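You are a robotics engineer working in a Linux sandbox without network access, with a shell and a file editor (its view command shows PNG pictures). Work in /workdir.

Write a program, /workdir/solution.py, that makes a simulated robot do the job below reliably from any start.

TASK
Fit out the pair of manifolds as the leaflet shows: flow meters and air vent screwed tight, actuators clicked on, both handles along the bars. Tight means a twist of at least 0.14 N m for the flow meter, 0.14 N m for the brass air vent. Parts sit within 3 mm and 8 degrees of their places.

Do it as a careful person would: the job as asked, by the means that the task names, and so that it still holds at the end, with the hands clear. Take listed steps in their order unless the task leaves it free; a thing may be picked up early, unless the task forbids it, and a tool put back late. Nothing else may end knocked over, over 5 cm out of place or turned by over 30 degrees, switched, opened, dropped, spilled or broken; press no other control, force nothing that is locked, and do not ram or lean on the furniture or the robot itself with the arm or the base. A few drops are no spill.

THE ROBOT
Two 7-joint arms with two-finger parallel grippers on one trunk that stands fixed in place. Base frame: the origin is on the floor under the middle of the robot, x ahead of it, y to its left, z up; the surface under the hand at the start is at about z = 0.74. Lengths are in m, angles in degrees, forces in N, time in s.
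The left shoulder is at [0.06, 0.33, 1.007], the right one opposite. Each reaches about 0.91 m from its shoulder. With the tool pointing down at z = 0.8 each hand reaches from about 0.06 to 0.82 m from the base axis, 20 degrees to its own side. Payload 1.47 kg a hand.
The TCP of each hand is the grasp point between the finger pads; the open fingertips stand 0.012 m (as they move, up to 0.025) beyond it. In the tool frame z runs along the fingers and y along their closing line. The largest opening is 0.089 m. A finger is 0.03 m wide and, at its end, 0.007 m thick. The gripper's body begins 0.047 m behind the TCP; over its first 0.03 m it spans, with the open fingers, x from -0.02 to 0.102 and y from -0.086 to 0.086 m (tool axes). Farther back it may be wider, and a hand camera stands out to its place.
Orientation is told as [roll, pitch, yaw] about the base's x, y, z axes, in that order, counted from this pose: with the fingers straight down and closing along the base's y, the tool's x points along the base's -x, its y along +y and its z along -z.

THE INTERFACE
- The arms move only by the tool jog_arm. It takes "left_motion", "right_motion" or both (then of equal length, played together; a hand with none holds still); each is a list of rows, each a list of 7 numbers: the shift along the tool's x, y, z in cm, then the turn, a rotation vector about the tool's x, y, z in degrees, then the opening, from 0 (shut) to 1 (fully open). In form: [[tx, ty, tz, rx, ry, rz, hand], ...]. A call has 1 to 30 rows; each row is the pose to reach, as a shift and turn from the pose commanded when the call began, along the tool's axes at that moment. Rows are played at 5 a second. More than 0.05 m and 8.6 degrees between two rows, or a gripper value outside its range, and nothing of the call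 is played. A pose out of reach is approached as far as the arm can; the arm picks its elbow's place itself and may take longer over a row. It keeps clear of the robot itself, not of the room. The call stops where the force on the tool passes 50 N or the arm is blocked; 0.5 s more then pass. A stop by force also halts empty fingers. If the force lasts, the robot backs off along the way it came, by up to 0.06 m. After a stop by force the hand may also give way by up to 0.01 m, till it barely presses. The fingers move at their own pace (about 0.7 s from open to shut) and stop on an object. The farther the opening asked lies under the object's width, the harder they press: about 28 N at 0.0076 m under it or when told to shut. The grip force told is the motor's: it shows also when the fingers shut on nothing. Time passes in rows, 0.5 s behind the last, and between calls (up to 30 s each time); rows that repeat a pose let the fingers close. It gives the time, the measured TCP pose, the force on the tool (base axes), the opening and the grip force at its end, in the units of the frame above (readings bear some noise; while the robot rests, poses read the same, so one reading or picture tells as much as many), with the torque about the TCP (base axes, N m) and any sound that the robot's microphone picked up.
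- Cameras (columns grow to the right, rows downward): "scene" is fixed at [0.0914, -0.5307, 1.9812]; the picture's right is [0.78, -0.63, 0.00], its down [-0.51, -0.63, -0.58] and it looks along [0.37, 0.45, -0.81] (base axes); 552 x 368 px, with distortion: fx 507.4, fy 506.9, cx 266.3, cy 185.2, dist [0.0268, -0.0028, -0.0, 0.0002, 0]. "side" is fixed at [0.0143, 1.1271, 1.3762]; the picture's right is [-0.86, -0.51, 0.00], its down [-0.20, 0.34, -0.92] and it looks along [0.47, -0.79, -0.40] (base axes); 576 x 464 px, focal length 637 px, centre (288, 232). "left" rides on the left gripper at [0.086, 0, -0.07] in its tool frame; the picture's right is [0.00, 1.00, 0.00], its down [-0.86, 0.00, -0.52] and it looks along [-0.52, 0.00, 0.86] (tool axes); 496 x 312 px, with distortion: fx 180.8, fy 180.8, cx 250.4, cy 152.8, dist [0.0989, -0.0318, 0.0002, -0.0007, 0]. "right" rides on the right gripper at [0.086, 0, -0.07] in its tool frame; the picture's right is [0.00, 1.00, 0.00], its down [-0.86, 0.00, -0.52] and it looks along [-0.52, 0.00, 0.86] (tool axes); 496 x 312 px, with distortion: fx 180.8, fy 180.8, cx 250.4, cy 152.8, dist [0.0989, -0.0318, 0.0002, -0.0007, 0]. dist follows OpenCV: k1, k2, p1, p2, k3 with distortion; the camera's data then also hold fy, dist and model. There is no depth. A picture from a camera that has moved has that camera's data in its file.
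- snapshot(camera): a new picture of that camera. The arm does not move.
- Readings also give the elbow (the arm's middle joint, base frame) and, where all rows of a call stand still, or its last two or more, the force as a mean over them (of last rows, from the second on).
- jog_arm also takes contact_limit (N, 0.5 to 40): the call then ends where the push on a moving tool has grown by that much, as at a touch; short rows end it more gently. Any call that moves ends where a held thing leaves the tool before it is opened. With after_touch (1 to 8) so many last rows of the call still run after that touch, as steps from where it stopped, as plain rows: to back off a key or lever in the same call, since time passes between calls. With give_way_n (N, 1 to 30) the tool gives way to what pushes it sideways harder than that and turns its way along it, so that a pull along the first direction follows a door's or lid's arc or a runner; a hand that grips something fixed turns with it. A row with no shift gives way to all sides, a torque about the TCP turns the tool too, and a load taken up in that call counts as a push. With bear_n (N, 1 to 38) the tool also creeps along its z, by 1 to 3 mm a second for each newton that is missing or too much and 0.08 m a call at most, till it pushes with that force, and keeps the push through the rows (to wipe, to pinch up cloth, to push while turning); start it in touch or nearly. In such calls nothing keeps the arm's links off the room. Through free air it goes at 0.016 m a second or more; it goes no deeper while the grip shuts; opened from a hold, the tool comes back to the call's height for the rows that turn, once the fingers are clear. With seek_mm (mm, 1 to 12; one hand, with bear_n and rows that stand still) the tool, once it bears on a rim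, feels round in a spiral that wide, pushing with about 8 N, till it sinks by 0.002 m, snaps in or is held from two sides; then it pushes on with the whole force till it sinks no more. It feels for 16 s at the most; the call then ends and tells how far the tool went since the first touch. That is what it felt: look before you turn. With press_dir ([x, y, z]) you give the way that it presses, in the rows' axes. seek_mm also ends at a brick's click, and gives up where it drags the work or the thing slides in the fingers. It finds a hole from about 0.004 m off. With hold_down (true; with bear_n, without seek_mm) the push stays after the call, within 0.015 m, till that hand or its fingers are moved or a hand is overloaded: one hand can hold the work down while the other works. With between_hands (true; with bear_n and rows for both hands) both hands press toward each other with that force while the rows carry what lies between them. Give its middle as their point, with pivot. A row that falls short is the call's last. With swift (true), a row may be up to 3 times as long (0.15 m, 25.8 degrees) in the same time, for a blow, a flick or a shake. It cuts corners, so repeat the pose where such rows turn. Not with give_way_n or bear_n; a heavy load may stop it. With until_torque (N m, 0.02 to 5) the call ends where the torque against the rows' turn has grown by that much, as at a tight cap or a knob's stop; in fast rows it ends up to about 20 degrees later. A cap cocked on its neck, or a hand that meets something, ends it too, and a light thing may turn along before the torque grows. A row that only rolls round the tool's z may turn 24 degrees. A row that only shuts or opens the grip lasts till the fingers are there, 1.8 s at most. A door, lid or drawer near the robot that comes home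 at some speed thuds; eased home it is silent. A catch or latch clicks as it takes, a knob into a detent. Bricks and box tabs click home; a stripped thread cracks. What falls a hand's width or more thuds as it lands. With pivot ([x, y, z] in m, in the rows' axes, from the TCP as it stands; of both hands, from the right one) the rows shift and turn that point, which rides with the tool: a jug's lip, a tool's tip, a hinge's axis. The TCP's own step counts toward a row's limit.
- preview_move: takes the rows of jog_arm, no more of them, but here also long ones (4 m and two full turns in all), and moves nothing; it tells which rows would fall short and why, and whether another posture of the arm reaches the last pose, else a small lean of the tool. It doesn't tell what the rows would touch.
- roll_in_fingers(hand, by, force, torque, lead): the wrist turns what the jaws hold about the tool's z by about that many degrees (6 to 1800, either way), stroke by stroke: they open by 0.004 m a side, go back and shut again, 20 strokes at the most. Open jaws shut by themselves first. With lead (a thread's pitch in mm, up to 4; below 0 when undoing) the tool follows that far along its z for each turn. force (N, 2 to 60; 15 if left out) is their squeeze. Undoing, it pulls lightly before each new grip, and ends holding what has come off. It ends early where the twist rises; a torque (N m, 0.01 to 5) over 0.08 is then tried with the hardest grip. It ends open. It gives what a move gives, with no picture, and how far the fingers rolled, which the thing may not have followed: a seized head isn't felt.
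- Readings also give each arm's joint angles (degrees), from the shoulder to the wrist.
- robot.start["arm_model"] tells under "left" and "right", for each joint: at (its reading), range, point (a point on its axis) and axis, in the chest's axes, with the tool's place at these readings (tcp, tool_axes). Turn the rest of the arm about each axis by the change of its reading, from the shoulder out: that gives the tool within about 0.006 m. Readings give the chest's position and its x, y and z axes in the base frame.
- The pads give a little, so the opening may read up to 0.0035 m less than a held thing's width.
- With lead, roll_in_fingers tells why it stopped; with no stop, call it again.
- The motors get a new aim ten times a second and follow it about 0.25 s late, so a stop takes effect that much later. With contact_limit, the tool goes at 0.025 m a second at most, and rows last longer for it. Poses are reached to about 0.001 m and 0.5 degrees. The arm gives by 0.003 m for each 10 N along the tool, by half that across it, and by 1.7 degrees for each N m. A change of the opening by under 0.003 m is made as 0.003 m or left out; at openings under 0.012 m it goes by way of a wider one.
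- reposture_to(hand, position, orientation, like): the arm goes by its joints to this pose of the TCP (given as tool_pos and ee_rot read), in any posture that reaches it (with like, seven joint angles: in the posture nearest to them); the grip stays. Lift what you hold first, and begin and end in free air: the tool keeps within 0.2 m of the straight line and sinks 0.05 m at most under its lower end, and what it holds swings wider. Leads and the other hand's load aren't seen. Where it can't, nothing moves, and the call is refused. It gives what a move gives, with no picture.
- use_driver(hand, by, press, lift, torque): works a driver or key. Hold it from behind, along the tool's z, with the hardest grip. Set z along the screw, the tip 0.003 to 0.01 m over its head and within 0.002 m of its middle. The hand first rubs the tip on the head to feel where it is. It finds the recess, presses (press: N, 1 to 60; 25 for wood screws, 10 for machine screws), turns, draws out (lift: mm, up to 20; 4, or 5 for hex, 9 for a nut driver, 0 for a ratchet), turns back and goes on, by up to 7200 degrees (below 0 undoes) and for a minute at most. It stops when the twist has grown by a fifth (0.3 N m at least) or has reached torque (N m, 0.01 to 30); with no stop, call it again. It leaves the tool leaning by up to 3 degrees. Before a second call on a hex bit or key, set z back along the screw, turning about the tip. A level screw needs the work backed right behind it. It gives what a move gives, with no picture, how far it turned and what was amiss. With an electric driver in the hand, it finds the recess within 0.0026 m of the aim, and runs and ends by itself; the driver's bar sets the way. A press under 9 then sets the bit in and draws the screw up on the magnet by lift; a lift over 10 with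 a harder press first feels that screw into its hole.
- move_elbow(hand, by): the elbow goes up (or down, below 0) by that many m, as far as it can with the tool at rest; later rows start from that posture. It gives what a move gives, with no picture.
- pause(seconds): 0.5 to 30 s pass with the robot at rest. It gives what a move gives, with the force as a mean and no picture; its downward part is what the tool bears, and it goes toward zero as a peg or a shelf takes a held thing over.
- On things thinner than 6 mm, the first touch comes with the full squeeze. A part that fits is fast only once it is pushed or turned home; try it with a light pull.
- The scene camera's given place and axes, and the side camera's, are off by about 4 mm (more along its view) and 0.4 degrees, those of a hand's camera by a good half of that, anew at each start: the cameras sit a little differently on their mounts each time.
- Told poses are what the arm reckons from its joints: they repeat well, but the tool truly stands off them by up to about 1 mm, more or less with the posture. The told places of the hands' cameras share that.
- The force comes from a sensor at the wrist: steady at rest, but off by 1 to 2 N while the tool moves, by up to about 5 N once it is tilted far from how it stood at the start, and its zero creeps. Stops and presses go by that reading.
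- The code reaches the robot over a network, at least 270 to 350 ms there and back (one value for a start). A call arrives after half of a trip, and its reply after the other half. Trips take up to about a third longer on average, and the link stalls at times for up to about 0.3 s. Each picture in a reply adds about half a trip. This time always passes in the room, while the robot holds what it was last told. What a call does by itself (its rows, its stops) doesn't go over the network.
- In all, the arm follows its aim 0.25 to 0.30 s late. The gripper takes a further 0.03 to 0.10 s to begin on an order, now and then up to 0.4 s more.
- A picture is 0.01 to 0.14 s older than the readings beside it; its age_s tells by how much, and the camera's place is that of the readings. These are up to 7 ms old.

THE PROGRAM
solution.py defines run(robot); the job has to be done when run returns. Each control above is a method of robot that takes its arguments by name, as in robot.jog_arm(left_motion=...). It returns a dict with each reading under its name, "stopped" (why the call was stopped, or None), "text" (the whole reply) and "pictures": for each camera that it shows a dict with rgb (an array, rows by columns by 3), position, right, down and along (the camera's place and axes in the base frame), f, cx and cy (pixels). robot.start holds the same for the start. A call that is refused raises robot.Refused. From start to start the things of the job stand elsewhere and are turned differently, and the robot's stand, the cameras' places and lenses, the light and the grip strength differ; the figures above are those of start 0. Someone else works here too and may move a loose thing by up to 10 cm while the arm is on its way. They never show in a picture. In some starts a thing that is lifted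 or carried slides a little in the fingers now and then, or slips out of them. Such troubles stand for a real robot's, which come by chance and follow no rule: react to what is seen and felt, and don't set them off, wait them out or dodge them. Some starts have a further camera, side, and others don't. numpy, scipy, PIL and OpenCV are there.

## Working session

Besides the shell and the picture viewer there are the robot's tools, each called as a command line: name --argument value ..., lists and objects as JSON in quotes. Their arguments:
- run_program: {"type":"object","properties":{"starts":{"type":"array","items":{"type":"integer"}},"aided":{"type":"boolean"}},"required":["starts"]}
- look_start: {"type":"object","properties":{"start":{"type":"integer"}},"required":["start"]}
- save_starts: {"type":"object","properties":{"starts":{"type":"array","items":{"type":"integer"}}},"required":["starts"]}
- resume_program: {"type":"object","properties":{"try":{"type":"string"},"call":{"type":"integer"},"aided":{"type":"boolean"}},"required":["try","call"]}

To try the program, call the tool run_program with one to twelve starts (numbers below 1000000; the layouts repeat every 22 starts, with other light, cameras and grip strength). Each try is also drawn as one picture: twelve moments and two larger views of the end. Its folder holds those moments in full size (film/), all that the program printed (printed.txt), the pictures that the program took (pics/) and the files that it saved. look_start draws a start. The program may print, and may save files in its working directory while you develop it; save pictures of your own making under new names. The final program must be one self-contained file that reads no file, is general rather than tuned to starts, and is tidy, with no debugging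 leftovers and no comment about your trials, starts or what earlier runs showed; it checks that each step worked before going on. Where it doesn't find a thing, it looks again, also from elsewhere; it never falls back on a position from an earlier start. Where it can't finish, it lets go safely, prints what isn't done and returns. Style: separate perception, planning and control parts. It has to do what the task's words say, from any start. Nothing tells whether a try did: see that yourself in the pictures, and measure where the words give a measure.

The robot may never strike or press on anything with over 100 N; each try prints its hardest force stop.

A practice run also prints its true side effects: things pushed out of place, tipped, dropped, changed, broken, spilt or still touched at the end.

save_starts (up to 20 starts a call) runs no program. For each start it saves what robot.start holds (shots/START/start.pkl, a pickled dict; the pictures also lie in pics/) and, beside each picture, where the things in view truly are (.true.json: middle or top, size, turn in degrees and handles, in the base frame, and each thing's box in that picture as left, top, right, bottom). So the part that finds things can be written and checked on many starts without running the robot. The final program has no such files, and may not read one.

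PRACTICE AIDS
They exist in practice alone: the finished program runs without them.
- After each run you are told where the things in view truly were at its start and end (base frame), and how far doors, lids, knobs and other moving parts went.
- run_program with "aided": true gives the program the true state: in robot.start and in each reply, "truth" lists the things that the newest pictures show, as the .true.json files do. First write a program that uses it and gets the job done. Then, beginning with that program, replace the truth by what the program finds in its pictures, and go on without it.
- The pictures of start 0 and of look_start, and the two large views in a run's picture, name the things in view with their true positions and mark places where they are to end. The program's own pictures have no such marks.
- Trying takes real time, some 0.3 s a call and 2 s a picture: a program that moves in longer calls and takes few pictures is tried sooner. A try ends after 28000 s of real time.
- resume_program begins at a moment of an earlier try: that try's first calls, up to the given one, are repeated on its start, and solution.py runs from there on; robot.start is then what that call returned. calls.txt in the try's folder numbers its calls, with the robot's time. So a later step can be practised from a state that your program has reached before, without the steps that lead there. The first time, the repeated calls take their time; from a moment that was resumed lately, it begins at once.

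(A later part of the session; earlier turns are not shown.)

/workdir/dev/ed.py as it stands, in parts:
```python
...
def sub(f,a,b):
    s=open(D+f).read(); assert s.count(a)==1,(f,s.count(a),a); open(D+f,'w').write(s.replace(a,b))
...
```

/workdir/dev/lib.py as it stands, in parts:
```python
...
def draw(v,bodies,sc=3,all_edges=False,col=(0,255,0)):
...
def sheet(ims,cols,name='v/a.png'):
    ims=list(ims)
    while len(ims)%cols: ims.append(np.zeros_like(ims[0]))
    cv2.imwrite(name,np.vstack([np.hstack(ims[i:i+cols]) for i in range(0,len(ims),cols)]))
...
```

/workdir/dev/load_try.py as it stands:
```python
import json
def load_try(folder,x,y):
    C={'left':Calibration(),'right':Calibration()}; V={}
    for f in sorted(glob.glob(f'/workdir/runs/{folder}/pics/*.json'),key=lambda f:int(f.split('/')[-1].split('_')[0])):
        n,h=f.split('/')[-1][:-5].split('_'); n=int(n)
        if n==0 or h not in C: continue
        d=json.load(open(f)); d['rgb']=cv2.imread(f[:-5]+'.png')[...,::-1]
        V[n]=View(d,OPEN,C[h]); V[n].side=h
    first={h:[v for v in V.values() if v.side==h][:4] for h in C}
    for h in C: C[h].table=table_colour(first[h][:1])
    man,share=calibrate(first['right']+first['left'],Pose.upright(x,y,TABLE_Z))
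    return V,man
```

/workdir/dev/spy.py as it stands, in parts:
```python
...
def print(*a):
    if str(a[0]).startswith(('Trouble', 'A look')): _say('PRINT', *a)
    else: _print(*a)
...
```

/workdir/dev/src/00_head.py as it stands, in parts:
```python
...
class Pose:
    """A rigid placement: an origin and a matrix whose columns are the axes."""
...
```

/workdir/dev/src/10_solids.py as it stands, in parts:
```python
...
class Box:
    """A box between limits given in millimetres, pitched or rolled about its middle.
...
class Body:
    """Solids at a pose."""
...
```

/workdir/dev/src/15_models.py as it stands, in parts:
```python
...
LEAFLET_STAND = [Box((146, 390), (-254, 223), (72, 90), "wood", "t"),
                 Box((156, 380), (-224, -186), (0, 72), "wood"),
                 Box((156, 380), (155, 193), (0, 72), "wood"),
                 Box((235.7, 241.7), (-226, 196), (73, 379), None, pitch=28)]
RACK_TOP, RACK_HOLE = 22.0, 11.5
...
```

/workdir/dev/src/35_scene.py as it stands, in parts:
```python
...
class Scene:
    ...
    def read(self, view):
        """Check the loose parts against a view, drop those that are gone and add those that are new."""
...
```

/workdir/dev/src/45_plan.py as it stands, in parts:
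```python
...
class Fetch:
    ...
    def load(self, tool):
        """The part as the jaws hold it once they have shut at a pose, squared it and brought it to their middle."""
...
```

```bash
cd /workdir; cat dev/src/20_view.py dev/src/30_sketch.py; sed -n 1,60p dev/src/40_reach.py
```

```text
# ======================================================================
# Perception
# ======================================================================

WORK_AREA = np.array([[0.30, -0.62], [1.00, 0.72]])
SIGHT = 0.42
LEAST_GAIN = 80
HAND_MARGIN = 2 * MM


@dataclass
class Calibration:
    """What has been learnt about one hand's camera.

    mount corrects its told place: a shift along its own axes, then a rotation
    vector in degrees. table is the colour in which it shows the table.
    """
    mount: np.ndarray = field(default_factory=lambda: np.zeros(6))
    table: np.ndarray = None


def ramp(values, low, high):
    return np.clip((values - low) / (high - low), 0, 1)


def colour_maps(image, table):
    """For each colour, how well each pixel fits it, from 0 to 1."""
    tones = np.log(cv2.GaussianBlur(image, (0, 0), 0.6) / table.astype(np.float32) + 0.06)
    red, blue, light = tones[..., 0] - tones[..., 1], tones[..., 2] - tones[..., 1], tones.mean(-1)
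    warm = red - blue
    grey = ramp(warm, 0.45, 0.3) * ramp(warm, -0.25, -0.12)
    pale = grey * np.maximum(ramp(warm, 0.02, 0.08) * ramp(light, -1.0, -0.6), ramp(light, 0.15, 0.4))
    plain = ramp(np.abs(warm), 0.16, 0.07) * ramp(light, 0.5, 0.3) * ramp(light, -0.85, -0.5)
    return {"red": ramp(red, 0.3, 0.6) * ramp(red + blue, -0.05, 0.15),
            "blue": ramp(warm, -0.06, -0.26) * ramp(blue, 0.03, 0.13),
            "brass": ramp(blue, -0.44, -0.6) * ramp(red + blue, 0.0, -0.2),
            "wood": ramp(blue, -0.15, -0.25) * ramp(blue, -0.6, -0.46) * ramp(red, 0.42, 0.32),
            "dark": ramp(light, -0.3, -0.7) * ramp(warm, 0.72, 0.52) * ramp(warm, -0.15, 0.0),
            "pale": pale, "table": plain, "clear": np.maximum(pale, plain)}


@lru_cache(maxsize=4)
def pixel_rays(shape, focal, centre, lens):
    """The ray of every pixel in the camera's axes, scaled to a depth of 1."""
    matrix = np.array([[focal[0], 0, centre[0]], [0, focal[1], centre[1]], [0, 0, 1]])
    pixels = np.indices(shape)[::-1].transpose(1, 2, 0).reshape(-1, 1, 2).astype(float)
    flat = cv2.undistortPointsIter(pixels, matrix, np.array(lens), None, None, (3, 20, 1e-6))
    return np.dstack([flat.reshape(*shape, 2), np.ones(shape)]).astype(np.float32)


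class View:
    """One picture of a hand's camera, with the pose of that hand."""

    def __init__(self, picture, opening, calibration):
        self.image = picture["rgb"].astype(np.float32)
        axes = squared([picture[name] for name in ("right", "down", "along")])
        self.told = Pose(np.array(picture["position"], float), axes)
        self.focal = np.array([picture["f"], picture.get("fy", picture["f"])])
        self.centre = np.array([picture["cx"], picture["cy"]])
        self.lens = np.array(picture.get("dist", np.zeros(5)), float)
        self.tool, self.calibration = self.told @ CAMERA.inverse(), calibration
        self.hand = Body([*finger_solids(opening), PALM], self.tool)

    @cached_property
    def colours(self):
        return colour_maps(self.image, self.calibration.table)

    def camera(self, mount=None):
        mount = self.calibration.mount if mount is None else mount
        return self.told @ Pose(mount[:3], turn_about(mount[3:]))

    @property
    def eye(self):
        return self.camera().at

    def project(self, points, mount=None):
        local = self.camera(mount).local(points)
        depth = np.maximum(local[..., 2], 1e-4)
        x, y = local[..., 0] / depth, local[..., 1] / depth
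        k1, k2, p1, p2, k3 = self.lens
        r2 = np.minimum(x * x + y * y, 2.8)
        gain = 1 + r2 * (k1 + r2 * (k2 + r2 * k3))
        warped = np.stack([x * gain + 2 * p1 * x * y + p2 * (r2 + 2 * x * x),
                           y * gain + p1 * (r2 + 2 * y * y) + 2 * p2 * x * y], -1)
        return warped * self.focal + self.centre

    def rays(self):
        local = pixel_rays(self.image.shape[:2], tuple(self.focal), tuple(self.centre), tuple(self.lens))
        return local @ self.camera().axes.T.astype(np.float32)

    def inside(self, pixels, margin=2):
        rows, columns = self.image.shape[:2]
        return ((pixels >= margin) & (pixels <= np.array([columns, rows]) - 1 - margin)).all(-1)

    def sees(self, points, others=()):
        """Which points lie in the picture, hidden by neither the hand nor the other bodies."""
        seen = self.inside(self.project(points))
        for body in (self.hand, *others):
            seen &= ~body.hides(self.eye, points, 1 * MM)
        return seen

    def shows(self, body, others):
        """Whether enough of a body's outline lies in sight to measure by."""
        return self.sees(body.pose.apply(body.outline(self.eye, 2 * MM)[0]), others).sum() > 25

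    def pixel_size(self, point):
        return float(np.linalg.norm(point - self.eye) / self.focal[0])


def sample(image, pixels, method=cv2.INTER_CUBIC):
    """Interpolated values of an image at an array of pixels."""
    flat = pixels.reshape(-1, 2).astype(np.float32)
    padded = np.vstack([flat, np.zeros((256 - len(flat) % 256, 2), np.float32)]).reshape(-1, 256, 2)
    values = cv2.remap(image, padded[..., 0], padded[..., 1], method, borderMode=cv2.BORDER_REPLICATE)
    return values.reshape(-1, *image.shape[2:])[:len(flat)].reshape(*pixels.shape[:-1], *image.shape[2:])


@dataclass
class Edges:
    """Outline points of a body and where a picture shows an edge across each."""
    view: View
    points: np.ndarray
    normals: np.ndarray
    found: np.ndarray
    weights: np.ndarray

    def misses(self, pose, mount=None):
        """Distances in pixels between the outline at this pose and the edges."""
        return ((self.view.project(pose.apply(self.points), mount) - self.found) * self.normals).sum(1)

    def fits(self, pose):
        """Which outline points lie on a clear edge at this pose."""
        return (np.abs(self.misses(pose)) < 0.8) & (self.weights > 0.2)


CONTRAST = np.array([[0.33, 0.5, 0.17], [0.9, -0.9, 0.0], [0.45, 0.45, -0.9]], np.float32).T


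def find_edges(view, body, reach, others=()):
    """Look for the strongest edge within reach pixels of each visible outline point."""
    step = max(1.2 * MM, 2.5 * view.pixel_size(body.pose.at))
    points, tangents = body.outline(view.eye, step)
    seen = view.sees(body.pose.apply(points), others)
    points, tangents = points[seen], tangents[seen]
    pixels = view.project(body.pose.apply(points))
    along = view.project(body.pose.apply(points + 1e-4 * tangents)) - pixels
    along /= np.linalg.norm(along, axis=1, keepdims=True) + 1e-12
    normals = along[:, ::-1] * [1, -1]
    if not len(points):
        return Edges(view, points, normals, pixels, np.zeros(0))
    offsets = np.arange(-reach - 0.75, reach + 0.76, 0.25)
    line = pixels[:, None] + offsets[:, None] * normals[:, None]
    profile = np.mean([sample(view.image, line + shift * along[:, None]) for shift in (-0.8, 0, 0.8)], 0) @ CONTRAST
    slope = np.linalg.norm(profile[:, 4:] - profile[:, :-4], axis=2)
    offsets = offsets[2:-2]
    peaks = np.where((slope[:, 1:-1] >= slope[:, :-2]) & (slope[:, 1:-1] >= slope[:, 2:]), slope[:, 1:-1], 0)
    best = (peaks * np.exp(-0.5 * (offsets[1:-1] / reach) ** 2)).argmax(1)
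    row = np.arange(len(best))
    before, top, after = (slope[row, best + k] for k in range(3))
    offset = offsets[best + 1] + 0.125 * np.clip((after - before) / (2 * top - before - after + 1e-6), -1, 1)
    weights = np.clip((peaks[row, best] - 3) / 12, 0, 1)
    return Edges(view, points, normals, pixels + offset[:, None] * normals, weights)


def soften(misses, scale=0.5):
    """Residuals whose squares grow only slowly for outliers."""
    return np.sign(misses) * np.sqrt(np.log1p((misses / scale) ** 2))


def refine(views, body, frame, slack, others=(), reaches=(3, 2, 1.5)):
    """Move a body until its outlines lie on the views' edges.

    slack is the doubt in its pose: millimetres along and degrees about the
    axes of frame. Returns the pose and the share of the outline points that fit.
    """
    def posed(values):
        change = values * slack
        return body.pose.spun(turn_about(frame.axes @ change[3:]), frame.at).moved(frame.axes @ change[:3] * MM)

    values = np.zeros(6)
    for reach in reaches:
        found = [find_edges(view, Body(body.solids, posed(values)), reach, others) for view in views]
        values = least_squares(
            lambda v: np.concatenate([0.7 * e.weights * soften(e.misses(posed(v)), reach / 3) for e in found] + [v]),
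            values, max_nfev=8).x
    pose = posed(values)
    fits = np.concatenate([edges.fits(pose) for edges in found])
    return pose, fits.sum() / max(len(fits), 10)



@dataclass(eq=False)
class Part:
    """A part and its pose.

    range is how near the camera was that last measured it, and seen the number
    of that look. A stray is a part that had to be searched for.
    """
    kind: Kind
    pose: Pose
    range: float = np.inf
    seen: int = 0
    stray: bool = False

    @property
    def body(self):
        return Body(self.kind.solids, self.pose)

    @property
    def rest(self):
        return min(self.kind.rests, key=lambda rest: abs(rest.tilt - self.pose.tilt))

    @property
    def middle(self):
        return self.pose.apply(self.rest.mark)

    @property
    def centre(self):
        return self.pose.apply(self.kind.centre)

    @property
    def ground(self):
        return self.rest.ground(self.pose)

    @property
    def settled(self):
        """Whether the part lies in one of its rests, and does not lean on something."""
        agreement = np.abs(((self.ground @ self.rest.pose).axes * self.pose.axes).sum(0))
        return agreement[0 if self.kind.span else 2::2].min() > np.cos(np.radians(7))


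@dataclass
class Match:
    """How a part bears out in the colours of a picture.

    gain is the area, in square millimetres, that it explains better than the
    known things do, and novelty that area's share of the whole. Of its pieces
    in its own colour, shown is the share that nothing hides and agreement the
    share that has the colour. spill is how much of that colour lies round it.
    """
    part: Part
    gain: float = 0.0
    novelty: float = 0.0
    shown: float = 0.0
    agreement: float = 0.0
    spill: float = 0.0


LATTICE = np.array(sorted(product(range(-7, 8), repeat=3), key=np.linalg.norm)) / 7


def widen(image, pixels):
    return cv2.dilate(image.astype(np.float32), np.ones((2 * pixels + 1, 2 * pixels + 1)))


class Sketch:
    """What a view ought to show: for each pixel, the nearest known surface and how well its colour fits."""

    def __init__(self, view, bodies):
        self.view, self.eye, self.rays = view, view.eye, view.rays()
        self.depth = (TABLE_Z - self.eye[2]) / np.minimum(self.rays[..., 2], -1e-3)
        ground = self.eye[:2] + self.rays[..., :2] * self.depth[..., None]
        in_area = ((ground > WORK_AREA[0]) & (ground < WORK_AREA[1])).all(-1)
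        self.fit = np.where(in_area, view.colours["table"], 1).astype(np.float32)
        for body in bodies:
            self.add(body)
        self.add(view.hand, HAND_MARGIN, coloured=False)

    def cast(self, body, grow=0.0):
        """The window round a body, and in it the depth and the number of the solid seen."""
        corners, size = body.corners(), np.array(self.depth.shape[::-1])
        ahead = self.view.camera().local(corners)[:, 2] > 0.005
        low, high = np.zeros(2, int), size * ahead.any()
        if ahead.all():
            pixels = self.view.project(corners)
            margin = 4 + 0.05 * np.ptp(pixels, axis=0).max()
            low, high = np.clip([pixels.min(0) - margin, pixels.max(0) + margin], 0, size).astype(int)
        window = np.s_[low[1]:high[1], low[0]:high[0]]
        rays = self.rays[window]
        hits = body.hits(self.eye, rays.reshape(-1, 3), grow).reshape(len(body.solids), *rays.shape[:2])
        return window, hits.min(0), hits.argmin(0)

    def add(self, body, grow=0.0, coloured=True):
        for piece in body.pieces():
            window, depth, _ = self.cast(piece, grow)
            nearer, colour = depth < self.depth[window], piece.solids[0].colour
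            self.depth[window][nearer] = depth[nearer]
            self.fit[window][nearer] = self.view.colours[colour][window][nearer] if colour and coloured else 1

    def on_level(self, pixel, z):
        """Where a pixel's ray meets the level z."""
        ray = sample(self.rays, np.array([pixel]))[0]
        return self.eye + ray * (z - self.eye[2]) / min(ray[2], -1e-3)

    def before(self, pixel, distance):
        """The point on a pixel's ray that lies a distance in front of what is known there."""
        column, row = np.round(pixel).astype(int)
        ray = self.rays[row, column]
        return self.eye + ray * (self.depth[row, column] - distance / np.linalg.norm(ray))

    def judge(self, part):
        colours, colour = self.view.colours, part.rest.colour
        window, depth, number = self.cast(part.body)
        covered, shown = np.isfinite(depth), depth < self.depth[window]
        if not shown.any():
            return Match(part)
        evidence, counted, own = np.zeros(depth.shape), np.zeros_like(shown), np.zeros_like(shown)
        for k, solid in enumerate(part.kind.solids):
            if solid.colour:
                mask = covered & (number == k)
                evidence[mask] = colours[solid.colour][window][mask]
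                counted |= mask & shown
                own |= mask & (solid.colour == colour)
        profit = (1.3 * evidence - self.fit[window] - 0.3)[counted]
        halo = widen(covered, 4) > widen(covered, 1)
        framed = self.view.inside(self.view.project(part.pose.apply(part.kind.points))).mean()
        return Match(part, gain=profit.sum() * (self.view.pixel_size(part.middle) / MM) ** 2,
                     novelty=profit.sum() / max(counted.sum(), 1),
                     shown=framed * (own & shown).sum() / max(own.sum(), 1),
                     agreement=widen(colours[colour][window], 1)[own & shown].sum() / max((own & shown).sum(), 1),
                     spill=(colours[colour][window] * (self.fit[window] < 1))[halo].sum() / max(halo.sum(), 1))

    def gains(self, part, shifts):
        """The gain of a part after each of some small shifts."""
        (rows, columns), depth, number = self.cast(part.body)
        covered = np.isfinite(depth)
        if not covered.any():
            return np.zeros(len(shifts))
        moves = self.view.project(part.centre + shifts) - self.view.project(part.centre)
        pad = int(np.ceil(np.abs(moves).max()))
        window = np.s_[max(rows.start - pad, 0):rows.stop + pad, max(columns.start - pad, 0):columns.stop + pad]
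        free = self.depth[window] > np.median(depth[covered]) - 15 * MM
        colours, gains = np.array([solid.colour or "" for solid in part.kind.solids]), 0
        for colour in set(colours) - {""}:
            profit = (1.3 * self.view.colours[colour][window] - self.fit[window] - 0.3) * free
            template = covered & (colours == colour)[number]
            gains = gains + cv2.matchTemplate(profit.astype(np.float32), template.astype(np.float32), cv2.TM_CCORR)
        corner = np.array([columns.start - window[1].start, rows.start - window[0].start])
        return sample(gains, corner + moves, cv2.INTER_LINEAR) * (self.view.pixel_size(part.centre) / MM) ** 2

    def slide(self, part, reach):
        """A part moved on its level, by no more than reach, to where it explains most."""
        shifts = LATTICE[LATTICE[:, 2] == 0] * reach
        return Part(part.kind, part.pose.moved(shifts[self.gains(part, shifts).argmax()]))

    def blobs(self, colour):
        """The middles of the patches of a colour that nothing known explains, the largest first."""
        mask = ((self.view.colours[colour] > 0.5) & (self.fit < 0.5)).astype(np.uint8)
        mask = cv2.morphologyEx(mask, cv2.MORPH_OPEN, np.ones((2, 2), np.uint8))
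        _, _, stats, middles = cv2.connectedComponentsWithStats(mask)
        depths = sample(self.depth.astype(np.float32), middles[1:], cv2.INTER_NEAREST)
        counts = stats[1:, cv2.CC_STAT_AREA]
        areas = counts * (depths / self.view.focal[0] / MM) ** 2
        return [middles[1 + k] for k in np.argsort(-areas)[:10] if areas[k] > 60 and counts[k] > 10]


def spot_rack(views, bodies):
    """The pose of the wooden rack, if the last of some views shows it and all of them together show its four sides."""
    view = views[-1]
    sketch, level = Sketch(view, bodies), TABLE_Z + RACK_TOP * MM
    low = sketch.eye[2] + sketch.rays[..., 2] * sketch.depth < TABLE_Z + MM
    mask = (low & (view.colours["wood"] > 0.5) & (sketch.fit < 0.5)).astype(np.uint8)
    _, labels, stats, _ = cv2.connectedComponentsWithStats(cv2.morphologyEx(mask, cv2.MORPH_OPEN, np.ones((5, 5))))
    for label in 1 + np.argsort(-stats[1:, cv2.CC_STAT_AREA])[:3]:
        rays = sketch.rays[labels == label]
        places = sketch.eye[:2] + rays[:, :2] * (level - sketch.eye[2]) / rays[:, 2:]
        (x, y), size, yaw = cv2.minAreaRect((places / MM).astype(np.float32))
        if np.abs(np.sort(size)[::-1] - 2 * RACK[0].half[:2] / MM).max() < 25:
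            pose = Pose.upright(x * MM, y * MM, TABLE_Z, yaw + 90 * (size[1] > size[0]))
            pose, _ = refine([view], Body(RACK, pose), pose, (8, 8, 0.1, 0.01, 0.01, 4), bodies, (5, 4, 3, 2))
            pose, _ = refine(views, Body(RACK, pose), pose, (4, 4, 0.1, 0.01, 0.01, 2), bodies)
            found = [find_edges(other, Body(RACK, pose), 1.5, bodies) for other in views]
            places = np.vstack([edges.points[edges.fits(pose), :2] for edges in found]) / RACK[0].half[:2]
            if (np.c_[places, -places] > 0.999).sum(0).min() >= 12:
                return pose
    return None



# ======================================================================
# Planning
# ======================================================================

ROW_SHIFT, ROW_TURN = 40 * MM, 8.3
STRETCH = (0.285, 0.638)
TWIST_RANGE, TWIST_BIAS = 169, 19
HOME_JOINTS = [0, -20, 0, 125, 0, 75, 0]


def attitude(heading, lean):
    """Tool axes with the camera on the side of the heading and the fingers leaning that way."""
    return turn("z", heading) @ turn("y", -lean) @ np.diag([1.0, -1.0, -1.0])


def swing_and_heading(axes):
    """Split tool axes into the rotation vector that tilts an upright tool and that tool's heading."""
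    x, y, z = axes[:, 2]
    out = np.hypot(x, y)
    swing = np.array([y, -x, 0]) / max(out, 1e-9) * np.degrees(np.arctan2(out, -z))
    return swing, bearing(turn_about(-swing) @ axes[:, 0])


def slant(tool):
    """How far the fingers lean from straight down."""
    return 180 - tool.tilt


def arc(start, axis, first, last):
    """Poses, a row apart, between two angles clockwise of a pose about the vertical through a point."""
    count = max(1, int(np.ceil(abs(last - first) / ROW_TURN)))
    return [start.spun(turn("z", -angle), axis) for angle in np.linspace(first, last, count + 1)[1:]]


class Reach:
    """Where one arm can put its tool, and in what posture. side is 1 for the left arm and -1 for the right one."""

    def __init__(self, model, chest):
        self.told, self.limits = np.array(model["at"]), np.array(model["range"])
        self.points, self.axes = chest.apply(model["point"]), np.array(model["axis"]) @ chest.axes.T
        self.told_tool = chest @ Pose(np.array(model["tcp"]), squared(model["tool_axes"]))
        self.shoulder, self.side = self.points[0], np.sign(self.points[0, 1])
        self.home = Pose(np.array([0.42, 0.42 * self.side, 1.03]), attitude(0, 0))

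    def chain(self, joints):
        """The tool's pose, a point on each joint's axis and those axes."""
        turns = Rotation.from_rotvec(self.axes * (joints - self.told)[:, None], degrees=True).as_matrix()
        moved, points, axes = ORIGIN, [], []
        for point, axis, rotation in zip(self.points, self.axes, turns):
            points.append(moved.apply(point))
            axes.append(moved.axes @ axis)
            moved = moved @ Pose(point - rotation @ point, rotation)
        return moved @ self.told_tool, np.array(points), np.array(axes)

    def follow(self, joints, poses):
        """The joint angles at each of some poses, which the arm reaches by the least change of its joints."""
        for pose in poses:
            tool, points, axes = self.chain(joints)
```

```bash
cd /workdir; cat dev/src/10_solids.py; cat dev/fuzz.py; cat dev/ed.py; cat dev/build.py; ls runs | tail -30
```

```text
# ======================================================================
# Shapes
# ======================================================================

CORNERS = np.array(list(product((-1.0, 1.0), repeat=3)))


def slab_span(origin, direction, half):
    """Ray parameters between which a coordinate lies within half of zero."""
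    direction = np.where(np.abs(direction) < 1e-12, 1e-12, direction)
    a, b = (-half - origin) / direction, (half - origin) / direction
    return np.minimum(a, b), np.maximum(a, b)


def circle_span(origin, directions, radius):
    """Ray parameters between which rays are within radius of the z axis."""
    a = (directions[:, :2] ** 2).sum(1) + 1e-18
    b = directions[:, :2] @ origin[:2]
    disc = b * b - a * (origin[:2] @ origin[:2] - radius ** 2)
    root = np.sqrt(np.maximum(disc, 0))
    return (np.where(disc > 0, (-b - root) / a, np.inf),
            np.where(disc > 0, (-b + root) / a, -np.inf))


def circle(radius, z, step):
    angle = np.linspace(0, 2 * np.pi, max(8, int(2 * np.pi * radius / step)), endpoint=False)
    return np.c_[radius * np.cos(angle), radius * np.sin(angle), np.full_like(angle, z)]


class Tube:
    """A cylinder along z, possibly bored. Sizes are given in millimetres.

    edges names the outlines that are crisp enough to measure by: t for the
    top rim, b for the bottom rim, s for the sides and i for the bore's rim.
    """

    def __init__(self, radius, z0, z1, colour, edges="", bore=0.0, at=(0, 0)):
        self.half = np.array([radius, radius, (z1 - z0) / 2]) * MM
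        self.pose = Pose(np.array([at[0], at[1], (z0 + z1) / 2]) * MM)
        self.bore, self.colour, self.edges = bore * MM, colour, edges

    def first_hit(self, origin, directions, grow=0.0):
        origin = origin - self.pose.at
        near, far = slab_span(origin[2], directions[:, 2], self.half[2] + grow)
        enter, leave = circle_span(origin, directions, self.half[0] + grow)
        near, far = np.maximum(near, enter), np.minimum(far, leave)
        if self.bore:
            enter, leave = circle_span(origin, directions, self.bore - grow)
            near = np.where((enter <= near) & (near < leave), leave, near)
        return np.where((near < far) & (far > 0), near, np.inf)

    def distance(self, points):
        points = points - self.pose.at
        out = np.hypot(points[..., 0], points[..., 1]) - self.half[0]
        up = np.abs(points[..., 2]) - self.half[2]
        return np.hypot(np.maximum(out, 0), np.maximum(up, 0)) + np.minimum(np.maximum(out, up), 0)

    def outline(self, eye, step):
        """Points on the measurable outlines and the outlines' directions there."""
        radius, _, top = self.half
        points, tangents = [np.zeros((0, 3))], [np.zeros((0, 3))]
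        for key, size, z in (("t", radius, top), ("b", radius, -top), ("i", self.bore, top)):
            if key in self.edges:
                points.append(circle(size, z, step))
                tangents.append(np.cross(UP, points[-1]) / size)
        eye = eye - self.pose.at
        away = np.hypot(eye[0], eye[1])
        if "s" in self.edges and away > radius * 1.2:
            z = np.arange(step / 2 - top, top, step)
            for side in (-1, 1):
                angle = np.arctan2(eye[1], eye[0]) + side * np.arccos(radius / away)
                points.append(np.c_[np.tile(radius * np.array([np.cos(angle), np.sin(angle)]), (len(z), 1)), z])
                tangents.append(np.tile(UP, (len(z), 1)))
        return np.vstack(points) + self.pose.at, np.vstack(tangents)

    def surface(self, step):
        """Points that cover the wall."""
        radius, _, top = self.half
        levels = np.linspace(-top, top, int(np.ceil(2 * top / step)) + 1)
        return np.vstack([circle(radius, z, step) for z in levels]) + self.pose.at


class Box:
    """A box between limits given in millimetres, pitched or rolled about its middle.

    edges is t to measure by the top face's outline and a for all edges.
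    """

    def __init__(self, xs, ys, zs, colour, edges="", pitch=0.0, roll=0.0):
        limits = np.sort(np.array([xs, ys, zs], float), axis=1) * MM
        self.half = (limits[:, 1] - limits[:, 0]) / 2
        self.pose = Pose(limits.mean(1), turn_about([roll, pitch, 0]))
        self.colour, self.edges = colour, edges

    def first_hit(self, origin, directions, grow=0.0):
        near, far = slab_span(self.pose.local(origin), directions @ self.pose.axes, self.half + grow)
        near, far = near.max(1), far.min(1)
        return np.where((near < far) & (far > 0), near, np.inf)

    def distance(self, points):
        out = np.abs(self.pose.local(points)) - self.half
        return np.linalg.norm(np.maximum(out, 0), axis=-1) + np.minimum(out.max(-1), 0)

    def lines(self):
        """The ends of the measurable edges."""
        corners = CORNERS if self.edges == "a" else CORNERS[CORNERS[:, 2] > 0]
        ends = [(a, b) for a, b in combinations(corners, 2) if (a != b).sum() == 1]
        return self.pose.apply(np.array(ends) * self.half)

    def outline(self, eye, step):
        """Points on the measurable edges and the edges' directions there."""
        points, tangents = [], []
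        for start, end in self.lines():
            length = np.linalg.norm(end - start)
            count = max(1, int(length / step))
            points.append(start + np.outer((np.arange(count) + 0.5) / count, end - start))
            tangents.append(np.tile((end - start) / length, (count, 1)))
        return np.vstack(points), np.vstack(tangents)

    def surface(self, step):
        """Points that cover the faces."""
        runs = [np.linspace(-h, h, int(np.ceil(2 * h / step)) + 1) for h in self.half]
        grid = np.stack(np.meshgrid(*runs, indexing="ij"), -1).reshape(-1, 3)
        return self.pose.apply(grid[(np.abs(grid) >= self.half - 1e-9).any(1)])


class Plate(Box):
    """A flat piece across y with a convex outline, whose corners are given as x and z in millimetres."""

    def __init__(self, corners, thickness, colour):
        corners = np.insert(np.array(corners, float), 1, 0, axis=1)
        xs, _, zs = zip(corners.min(0), corners.max(0))
        super().__init__(xs, (-thickness / 2, thickness / 2), zs, colour, "a")
        self.corners = corners * MM
        normals = np.cross(np.roll(self.corners, -1, axis=0) - self.corners, [0, 1, 0])
        outward = np.sign(((self.corners - self.corners.mean(0)) * normals).sum(1))
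        self.normals = normals * (outward / np.linalg.norm(normals, axis=1))[:, None]

    def first_hit(self, origin, directions, grow=0.0):
        near, far = slab_span(origin[1], directions[:, 1], self.half[1] + grow)
        rates = directions @ self.normals.T + 1e-12
        meets = (((self.corners - origin) * self.normals).sum(1) + grow) / rates
        near = np.maximum(near, np.where(rates < 0, meets, -np.inf).max(1))
        far = np.minimum(far, np.where(rates > 0, meets, np.inf).min(1))
        return np.where((near < far) & (far > 0), near, np.inf)

    def lines(self):
        faces = [self.corners + [0, side * self.half[1], 0] for side in (-1, 1)]
        return [*zip(*faces), *(line for face in faces for line in zip(face, np.roll(face, -1, axis=0)))]


@dataclass(frozen=True)
class Body:
    """Solids at a pose."""
    solids: list
    pose: Pose

    def hits(self, eye, directions, grow=0.0):
        """For each solid and ray, the ray parameter of the first hit."""
        eye, directions = self.pose.local(eye), directions @ self.pose.axes
        return np.array([solid.first_hit(eye, directions, grow) for solid in self.solids])

    def hides(self, eye, points, grow):
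        return (self.hits(eye, points - eye, grow) < 1).any(0)

    def distance(self, points):
        points = self.pose.local(points)
        return np.min([solid.distance(points) for solid in self.solids], axis=0)

    def outline(self, eye, step):
        """Unhidden outline points and their directions, in the body's frame."""
        parts = [solid.outline(self.pose.local(eye), step) for solid in self.solids if solid.edges]
        points, tangents = (np.vstack(column) for column in zip(*parts))
        seen = ~self.hides(eye, self.pose.apply(points), -0.3 * MM)
        return points[seen], tangents[seen]

    def corners(self):
        """The corners of boxes round the solids."""
        return self.pose.apply(np.vstack([solid.pose.apply(CORNERS * solid.half) for solid in self.solids]))

    def surface(self, step):
        return self.pose.apply(np.vstack([solid.surface(step) for solid in self.solids]))

    def pieces(self):
        return [Body([solid], self.pose) for solid in self.solids]

"""fuzz.py first last : fallen parts against the planner"""
exec(open('/workdir/dev/lib.py').read())
st=pickle.load(open('/workdir/shots/0/start.pkl','rb'))
RE={h:Reach(st['arm_model'][h],Pose(np.array(st['chest position']),squared(st['chest axes']))) for h in ('left','right')}
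@lru_cache(maxsize=None)
def _lay(s):
    f=f'/tmp/lay{s}.pkl'
    if not os.path.exists(f):
        V,T,M=survey(22+s); P,R=true_parts(T); S=Scene(M); S.rack=R
        S.loose=[Part(k,p if k.period!=360 else p@Pose.upright(0,0,0,90)) if k.period else Part(k,Pose(p.at,M.axes)) for k,p in P]
        pickle.dump(plain(S),open(f,'wb'))
    return pickle.load(open(f,'rb'))
def layout(s): return unplain(_lay(s))
def true_load(f):
    L=f.load(f.tool)
    if not f.grip.doubt: return L
    p=f.part.pose; y=f.tool.axes[:,1]
    w=lambda a: np.ptp(p.spun(turn('z',a),f.part.centre).apply(L.kind.points)@y)
    a=0
    for _ in range(40):
        b=min((a,a-3,a+3),key=lambda a:round(w(a),4))
        if b==a: break
        a=b
    return Load(L.kind,f.tool.inverse()@p.spun(turn('z',a),f.part.centre),w(a))
class Player:
    def __init__(s,S):
        s.S=S; s.PL=Planner(S,RE); s.out=[]; s.at={h:r.home for h,r in RE.items()}; s.Q={h:r.home_joints for h,r in RE.items()}
    def go(s,h,goal,cloud):
        try: r=s.PL.route(h,s.Q[h],s.at[h],goal,cloud)
        except Mishap as e: s.out.append('ROUTE!'); r=[goal]
        P=RE[h].postures(s.Q[h],*r); s.Q[h]=P[-1]; s.at[h]=goal
        if not all(map(RE[h].sound,P)): s.out.append(f'UNSOUND'); s.Q[h]=RE[h].postures(RE[h].home_joints,goal)[-1]
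    def park(s,h): s.go(h,RE[h].home,hand_cloud(0.04)); s.Q[h]=RE[h].home_joints
    def fill(s,sl,only=None):
        S,PL,out,M=s.S,s.PL,s.out,s.S.manifold; PL.tried=[]
        for _ in range(6):
            t1=time.time(); parts=[p for p in S.loose if p.kind is sl.kind]
            f=PL.fetch(sl,[p for p in parts if p.stray] or parts); t1=time.time()-t1
            if f is None: out.append(f'NOWAY[{t1:.0f}s]'); return False
            if only or f.grip.lean>STEEP or slant(s.at[f.hand])>STEEP or max(abs(s.Q[f.hand][[2,4]]))>70: s.park(f.hand)
            s.go(f.hand,f.way()[-1],hand_cloud(f.opening))
            L=f.load(f.tool); PL.tried.append(f.tool); S.loose.remove(f.part); cl=np.vstack([hand_cloud(L.width),L.points])
            o=f'{sl.name[0]}{sl.name[-1]}:{f.hand[0]}{f.grip.lean}'+(f'+{f.grip.rise*1000:.0f}' if f.grip.rise>0.003 else '')+'b'*bool(f.back)+(f'R{f.grip.spin}' if f.grip.doubt else '')+(f'[{t1:.0f}s]' if t1>4 else '')
            if f.slot is None:
                tl,c=PL.berthing(f.hand,L,PL.room()); s.go(f.hand,tl.raised(0.09),cl)
                p=Part(L.kind,tl@true_load(f).pose,stray=True); r=[r for r in L.kind.rests if r.tilt==L.kind.settles(p.pose.tilt)][0]
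                if r.tilt==0 and L.kind.period==360: r=L.kind.rests[1]
                out.append(f'{o}>STAGE{"" if L.kind is sl.kind else L.kind.name}(l{slant(tl):.0f} t{p.pose.tilt:.0f}>{r.tilt})')
                g=r.ground(p.pose); p.pose=Pose(np.r_[g.at[:2],TABLE_Z],g.axes)@r.pose; S.loose.append(p); continue
            a,c=PL.seating(f.hand,L,sl,PL.room(sl.base and sl.base.part))
            tool=M@sl.place@Pose.upright(0,0,0,a)@L.pose.inverse()
            s.go(f.hand,tool.raised(sl.top+HOVER),cl); o+=f'>l{slant(tool):.0f}'*int(f.part.pose.tilt>5)
            f.part.pose=M@sl.place@Pose.upright(0,0,0,a); f.part.stray=False
            if not S.sits(f.part,sl): S.loose.append(f.part); out.append(o+'TURN'); continue
            sl.part=f.part; S.fitted.append(f.part)
            if only: s.park(f.hand)
            elif sl.fastening=='thread':
                h,tl,sw=PL.stance(sl,f.hand); o+=f'/{h[0]}{180-tl.tilt:.0f}x{sw}'; s.go(h,tl.raised(0.06),hand_cloud(f.opening))
            elif sl.fastening=='click':
                h,tl=PL.pressing(f.part,f.hand); o+=f'/{h[0]}{180-tl.tilt:.0f}'*int(slant(tl)>1); s.go(h,tl.raised(HOVER),hand_cloud(0.0))
            out.append(o); return True
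        out.append('LOOP'); return False
def case(seed):
    rng=np.random.default_rng(seed); S=layout(seed%22); slots=leaflet(); k=rng.integers(len(slots)); M=S.manifold
    for sl in slots[:k+1]:
        p=min((p for p in S.loose if p.kind is sl.kind),key=lambda p:p.pose.at[0]); S.loose.remove(p); origin=p.pose.at
        if sl is not slots[k]: p.pose=M@sl.place; sl.part=p; S.fitted.append(p)
    kind=sl.kind; rest=kind.rests[rng.integers(bool(kind.holes),len(kind.rests))]
    while True:
        xy=(origin+(M.apply(sl.place.at)-origin)*rng.uniform(0,1))[:2]+rng.normal(0,0.05,2); yaw=rng.uniform(0,360)
        for z in (0,BOARD_TOP*MM,RACK_TOP*MM):
            pose=Pose.upright(*xy,TABLE_Z+z,yaw)@rest.pose; pts=pose.apply(kind.points)
            under=Pose.upright(*xy,TABLE_Z+z-MM).at[None]
            if min(b.distance(pts).min() for b in S.bodies())>-1e-4 and (z==0 or min(b.distance(under).min() for b in S.furniture())<0): break
        else: continue
        break
    S.loose.append(Part(kind,pose,stray=True)); return S,sl,f'{kind.name} t{rest.tilt} at{(xy*1000).round().astype(int)} z{z*1000:.0f} y{yaw:.0f} M{(M.local(pose.at)[:2]*1000).round().astype(int)}'
if sys.argv[0].endswith('fuzz.py'):
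    if sys.argv[1]=='normal':
        for s in eval(sys.argv[2]):
            t=time.time(); P=Player(layout(s))
            for sl in leaflet(): P.fill(sl)
            print(s,'%.0fs'%(time.time()-t),*P.out,flush=True)
    else:
        for seed in eval(sys.argv[1]):
            S,sl,text=case(seed); P=Player(S); ok=P.fill(sl,True); print(seed,'ok  ' if ok else 'FAIL',text,*P.out,flush=True)
D='/workdir/dev/src/'
def sub(f,a,b):
    s=open(D+f).read(); assert s.count(a)==1,(f,s.count(a),a); open(D+f,'w').write(s.replace(a,b))
def between(f,a,b,new):
    s=open(D+f).read(); assert s.count(a)==1,(f,s.count(a),a); i=s.index(a); j=s.index(b,i) if b else len(s); open(D+f,'w').write(s[:i]+new+s[j:])
"""build.py final | dev [state.pkl] [only=a,b] [extra=file]"""
import sys,glob,base64
src=''.join(open(f).read() for f in sorted(glob.glob('/workdir/dev/src/*.py')))
if sys.argv[1]!='final':
    st=[a for a in sys.argv[2:] if a.endswith('.pkl')]; only=[a[5:].split(',') for a in sys.argv[2:] if a.startswith('only=')]
    src+=open('/workdir/dev/plain.py').read()
    src+='import base64\nRESUME = '+(f'_pk.loads(base64.b64decode({base64.b64encode(open(st[0],"rb").read())!r}))' if st else 'None')+f'\nONLY = {only[0] if only else None}\n'
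    src+=open('/workdir/dev/spy.py').read()
    for a in sys.argv[2:]:
        if a.startswith('extra='): src+=open(a[6:]).read()
open('/workdir/solution.py','w').write(src); compile(src,'solution.py','exec'); print(len(src.split('\n')),'lines')
033_start73
033_start74
033_start75
033_start76
033_start77
033_start78
033_start79
034_start100
034_start101
034_start80
034_start81
034_start82
034_start83
034_start84
034_start85
034_start86
034_start87
034_start88
034_start89
035_start90
035_start91
035_start92
035_start93
035_start94
035_start95
035_start96
035_start97
035_start98
035_start99
036_start97
```

```bash
cd /workdir; sed -n 60,164p dev/src/40_reach.py; cat runs/035_start97/printed.txt; ls runs/035_start97; ls runs/035_start97/pics | awk -F_ '$1>690 && $1<730' | tr '\n' ' '
```

```text
            tool, points, axes = self.chain(joints)
            slopes = np.vstack([np.cross(axes, tool.at - points).T, axes.T])
            miss = np.r_[pose.at - tool.at, cv2.Rodrigues(pose.axes @ tool.axes.T)[0][:, 0]]
            joints = joints + np.degrees(slopes.T @ np.linalg.solve(slopes @ slopes.T + 1e-5 * np.eye(6), miss))
            yield joints

    def postures(self, joints, *corners):
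        """The joint angles all along a glide through some poses."""
        poses = [self.chain(joints)[0]]
        for corner in corners:
            poses += [*self.glide(poses[-1], corner, 25 * MM), corner]
        return list(self.follow(joints, poses))

    @cached_property
    def home_joints(self):
        return self.postures(np.array(HOME_JOINTS, float), self.home)[-1]

    def sound(self, joints):
        """Whether a posture has the elbow bent, the wrist unflipped and room in the joints that bend."""
        room = np.minimum(joints - self.limits[:, 0], self.limits[:, 1] - joints)
        return joints[3] > 38 and abs(joints[4]) < 100 and room[1::2].min() > 4

    def forearm(self, joints):
        """The forearm's frame at the wrist: z along the axis that the wrist bends about, x toward the elbow."""
        _, points, axes = self.chain(joints)
        back = axes[4] * np.sign(axes[4] @ (points[3] - points[5]))
        return Pose(points[5], np.c_[back, np.cross(axes[5], back), axes[5]])

    def azimuth(self, point):
        return bearing(point - self.shoulder)

    def twist(self, point, heading):
        """How far the wrist is wound. It goes farther toward the other arm, where the elbow swings out to help."""
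        return wrap(heading - self.azimuth(point) + self.side * TWIST_BIAS) - self.side * TWIST_BIAS

    def stretch(self, tool):
        """The distance from the shoulder to the wrist."""
        pointing = tool.axes[:, 2]
        flange = tool.at - 0.247 * pointing - self.shoulder
        across = flange - (flange @ pointing) * pointing
        return np.linalg.norm(flange - 0.076 * across / np.linalg.norm(across))

    def strain(self, tool, slack=0.0):
        """A cost that grows toward the limits of the joints and is infinite beyond them."""
        stretch = self.stretch(tool)
        if not STRETCH[0] - 10 * slack < stretch < STRETCH[1] + slack:
            return np.inf
        swing, heading = swing_and_heading(tool.axes)
        twist = self.twist(tool.at, heading)
        if abs(twist + self.side * TWIST_BIAS) > TWIST_RANGE - np.linalg.norm(swing) / 2 + slack / MM:
            return np.inf
        return (twist / 150) ** 2 + 2 * ramp(stretch, 0.59, STRETCH[1]) ** 2

    def inward(self, tool, distance):
        """A pose drawn level toward the shoulder."""
        return tool.moved(-distance * turn("z", self.azimuth(tool.at))[:, 0])

    def within(self, tool):
        """A pose, drawn in as far as it takes to reach it."""
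        return self.inward(tool, 1.2 * max(0.0, self.stretch(tool) - STRETCH[1] + 10 * MM))

    def glide(self, start, goal, step=ROW_SHIFT):
        """Poses in a straight line, a row apart, along which the wrist does not wind up."""
        ends = []
        for tool in (start, goal):
            swing, heading = swing_and_heading(tool.axes)
            ends.append(np.r_[tool.at, swing, self.azimuth(tool.at) + self.twist(tool.at, heading)])
        change = ends[1] - ends[0]
        count = max(np.linalg.norm(change[:3]) / step, (np.linalg.norm(change[3:6]) + abs(change[6])) / ROW_TURN, 1)
        return [Pose(values[:3], turn_about(values[3:6]) @ attitude(values[6], 0))
                for values in np.linspace(*ends, int(np.ceil(count)) + 1)[1:]]


@lru_cache(maxsize=256)
def hand_cloud(opening):
    """Points that cover the hand, in the tool frame."""
    return np.vstack([Body([solid], ORIGIN).surface(6 * MM if solid.colour == "dark" else 9 * MM)
                      for solid in (*finger_solids(opening), PALM, *WRIST)])


FOREARM_CLOUD = Body(FOREARM, ORIGIN).surface(12 * MM)


class Room:
    """The distance to the nearest body, kept on a grid for quick tests of clearance."""
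    STEP, FAR = 4 * MM, 24 * MM
    LOW, HIGH = np.array([0.28, -0.72, TABLE_Z]), np.array([1.08, 0.82, 1.18])

    def __init__(self, bodies, base=None):
        shape = ((self.HIGH - self.LOW) / self.STEP).astype(int)
        self.grid = base.grid.copy() if base else np.full(shape, self.FAR, np.float32)
        for piece in (piece for body in bodies for piece in body.pieces()):
            corners = piece.corners()
            low, high = (np.clip((limit - self.LOW) / self.STEP + 1, 0, shape).astype(int)
                         for limit in (corners.min(0) - self.FAR, corners.max(0) + self.FAR))
            window = tuple(slice(a, b) for a, b in zip(low, high))
            nodes = np.moveaxis(np.mgrid[window], 0, -1) * self.STEP + self.LOW
            self.grid[window] = np.minimum(self.grid[window], piece.distance(nodes))

    def clearance(self, cloud, tool, floor=TABLE_Z + 1.5 * MM):
        """The least gap between the bodies and a cloud at a pose; nil if it reaches below the floor."""
        points = tool.apply(cloud)
        if points[:, 2].min() < floor:
            return 0.0
        return map_coordinates(self.grid, ((points - self.LOW) / self.STEP).T, order=1, mode="nearest").min()
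Trouble: the actuator slipped out of the fingers
Trouble: the actuator slipped out of the fingers
Trouble: there is no way to take the actuator
Trouble: there is no way to take the actuator
Not done: actuator 1
calls.txt
film
film.png
pics
printed.txt
solution.py
693_right.json 693_right.png 695_right.json 695_right.png 697_right.json 697_right.png 699_right.json 699_right.png 701_right.json 701_right.png 704_right.json 704_right.png 708_left.json 708_left.png 710_left.json 710_left.png 712_left.json 712_left.png 714_left.json 714_left.png 719_left.json 719_left.png 722_left.json 722_left.png 725_left.json 725_left.png 
```

View /workdir/start0/pics/000_side.png

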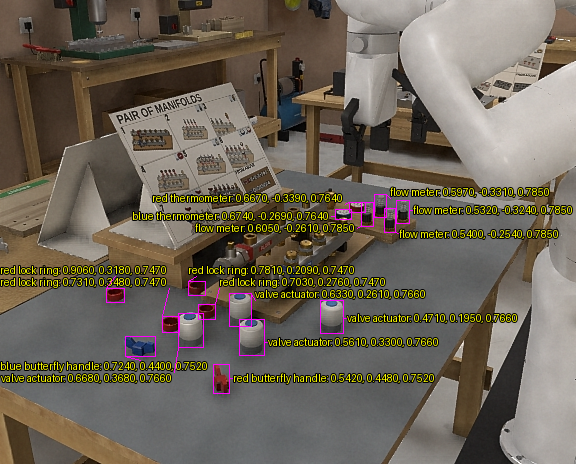

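```bash
cd /workdir; export OMP_NUM_THREADS=1; python - <<'E'
exec(open('dev/ed.py').read())
sub('15_models.py','''                 Box((235.7, 241.7), (-226, 196), (73, 379), None, pitch=28)]''','''                 Box((163, 355), (-226, 196), (90, 93), None),
                 Box((235.7, 241.7), (-226, 196), (73, 379), None, pitch=28)]''')
E
grep -n "" runs/035_start97/calls.txt | sed -n 700,730p | cut -c1-200; ls /tmp/*.py /tmp/*.pkl 2>/dev/null | head -40; cat ~/.bash_history 2>/dev/null | tail -5; ls /tmp/bash_jobs.*/ | tail -5
```

```text
700:700 1553.3 s jog_arm
701:701 1554.3 s jog_arm
702:702 1557.2 s jog_arm
703:703 1558.3 s jog_arm
704:704 1559.4 s jog_arm
705:705 1560.7 s jog_arm
706:706 1561.8 s jog_arm
707:707 1563.2 s jog_arm
708:708 1564.8 s jog_arm
709:709 1566.6 s jog_arm
710:710 1569.4 s jog_arm
711:711 1570.8 s jog_arm
712:712 1572.4 s jog_arm
713:713 1572.9 s snapshot
714:714 1578.0 s jog_arm
715:715 1578.4 s snapshot
716:716 1583.8 s jog_arm
717:717 1586.6 s reposture_to
718:718 1589.5 s jog_arm
719:719 1589.8 s snapshot
720:720 1592.4 s jog_arm
721:721 1595.9 s jog_arm
722:722 1596.3 s snapshot
723:723 1597.6 s jog_arm
724:724 1599.4 s jog_arm
725:725 1599.8 s snapshot
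726:726 1602.0 s jog_arm
727:727 1603.4 s jog_arm
728:728 1605.4 s jog_arm
729:729 1606.5 s jog_arm
730:730 1606.9 s snapshot
/tmp/cal22.pkl
/tmp/cal23.pkl
/tmp/cal24.pkl
/tmp/cal25.pkl
/tmp/cal26.pkl
/tmp/cal27.pkl
/tmp/cal28.pkl
/tmp/cal29.pkl
/tmp/cal30.pkl
/tmp/cal31.pkl
/tmp/cal32.pkl
/tmp/cal33.pkl
/tmp/cal34.pkl
/tmp/cal35.pkl
/tmp/cal36.pkl
/tmp/cal37.pkl
/tmp/cal38.pkl
/tmp/cal39.pkl
/tmp/cal40.pkl
/tmp/cal41.pkl
/tmp/cal42.pkl
/tmp/cal43.pkl
/tmp/chk.py
/tmp/cols.pkl
/tmp/d1.py
/tmp/e.py
/tmp/e1.py
/tmp/e2.py
/tmp/e3.py
/tmp/e4.py
/tmp/e5.py
/tmp/e6.py
/tmp/e7.py
/tmp/f1.py
/tmp/f2.py
/tmp/geo.py
/tmp/geo2.py
/tmp/h1.py
/tmp/h2.py
/tmp/h2_0.pkl
246514c104f5
```

```bash
cd /workdir; export OMP_NUM_THREADS=1; cat > /tmp/k1.py <<'E'
exec(open('/workdir/dev/lib.py').read()); exec(open('/workdir/dev/load_try.py').read())
at,ax,_,_=pickle.load(open('/tmp/cal31.pkl','rb')); print(at, Pose(at,ax).yaw)
V,man=load_try('035_start97',at[0],at[1]); print(man.at,man.yaw)
ks=[k for k in V if 700<k<730]; print(ks)
sheet([draw(V[k],[Body(LEAFLET_STAND,man)],2,True) for k in (708,710,712,714)],2)
E
python /tmp/k1.py
```

```text
[0.65530524 0.02540545 0.74      ] -0.04628073585379292
[0.65502259 0.02537515 0.74      ] -0.17506406651822856
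[701, 704, 708, 710, 712, 714, 719, 722, 725]
```

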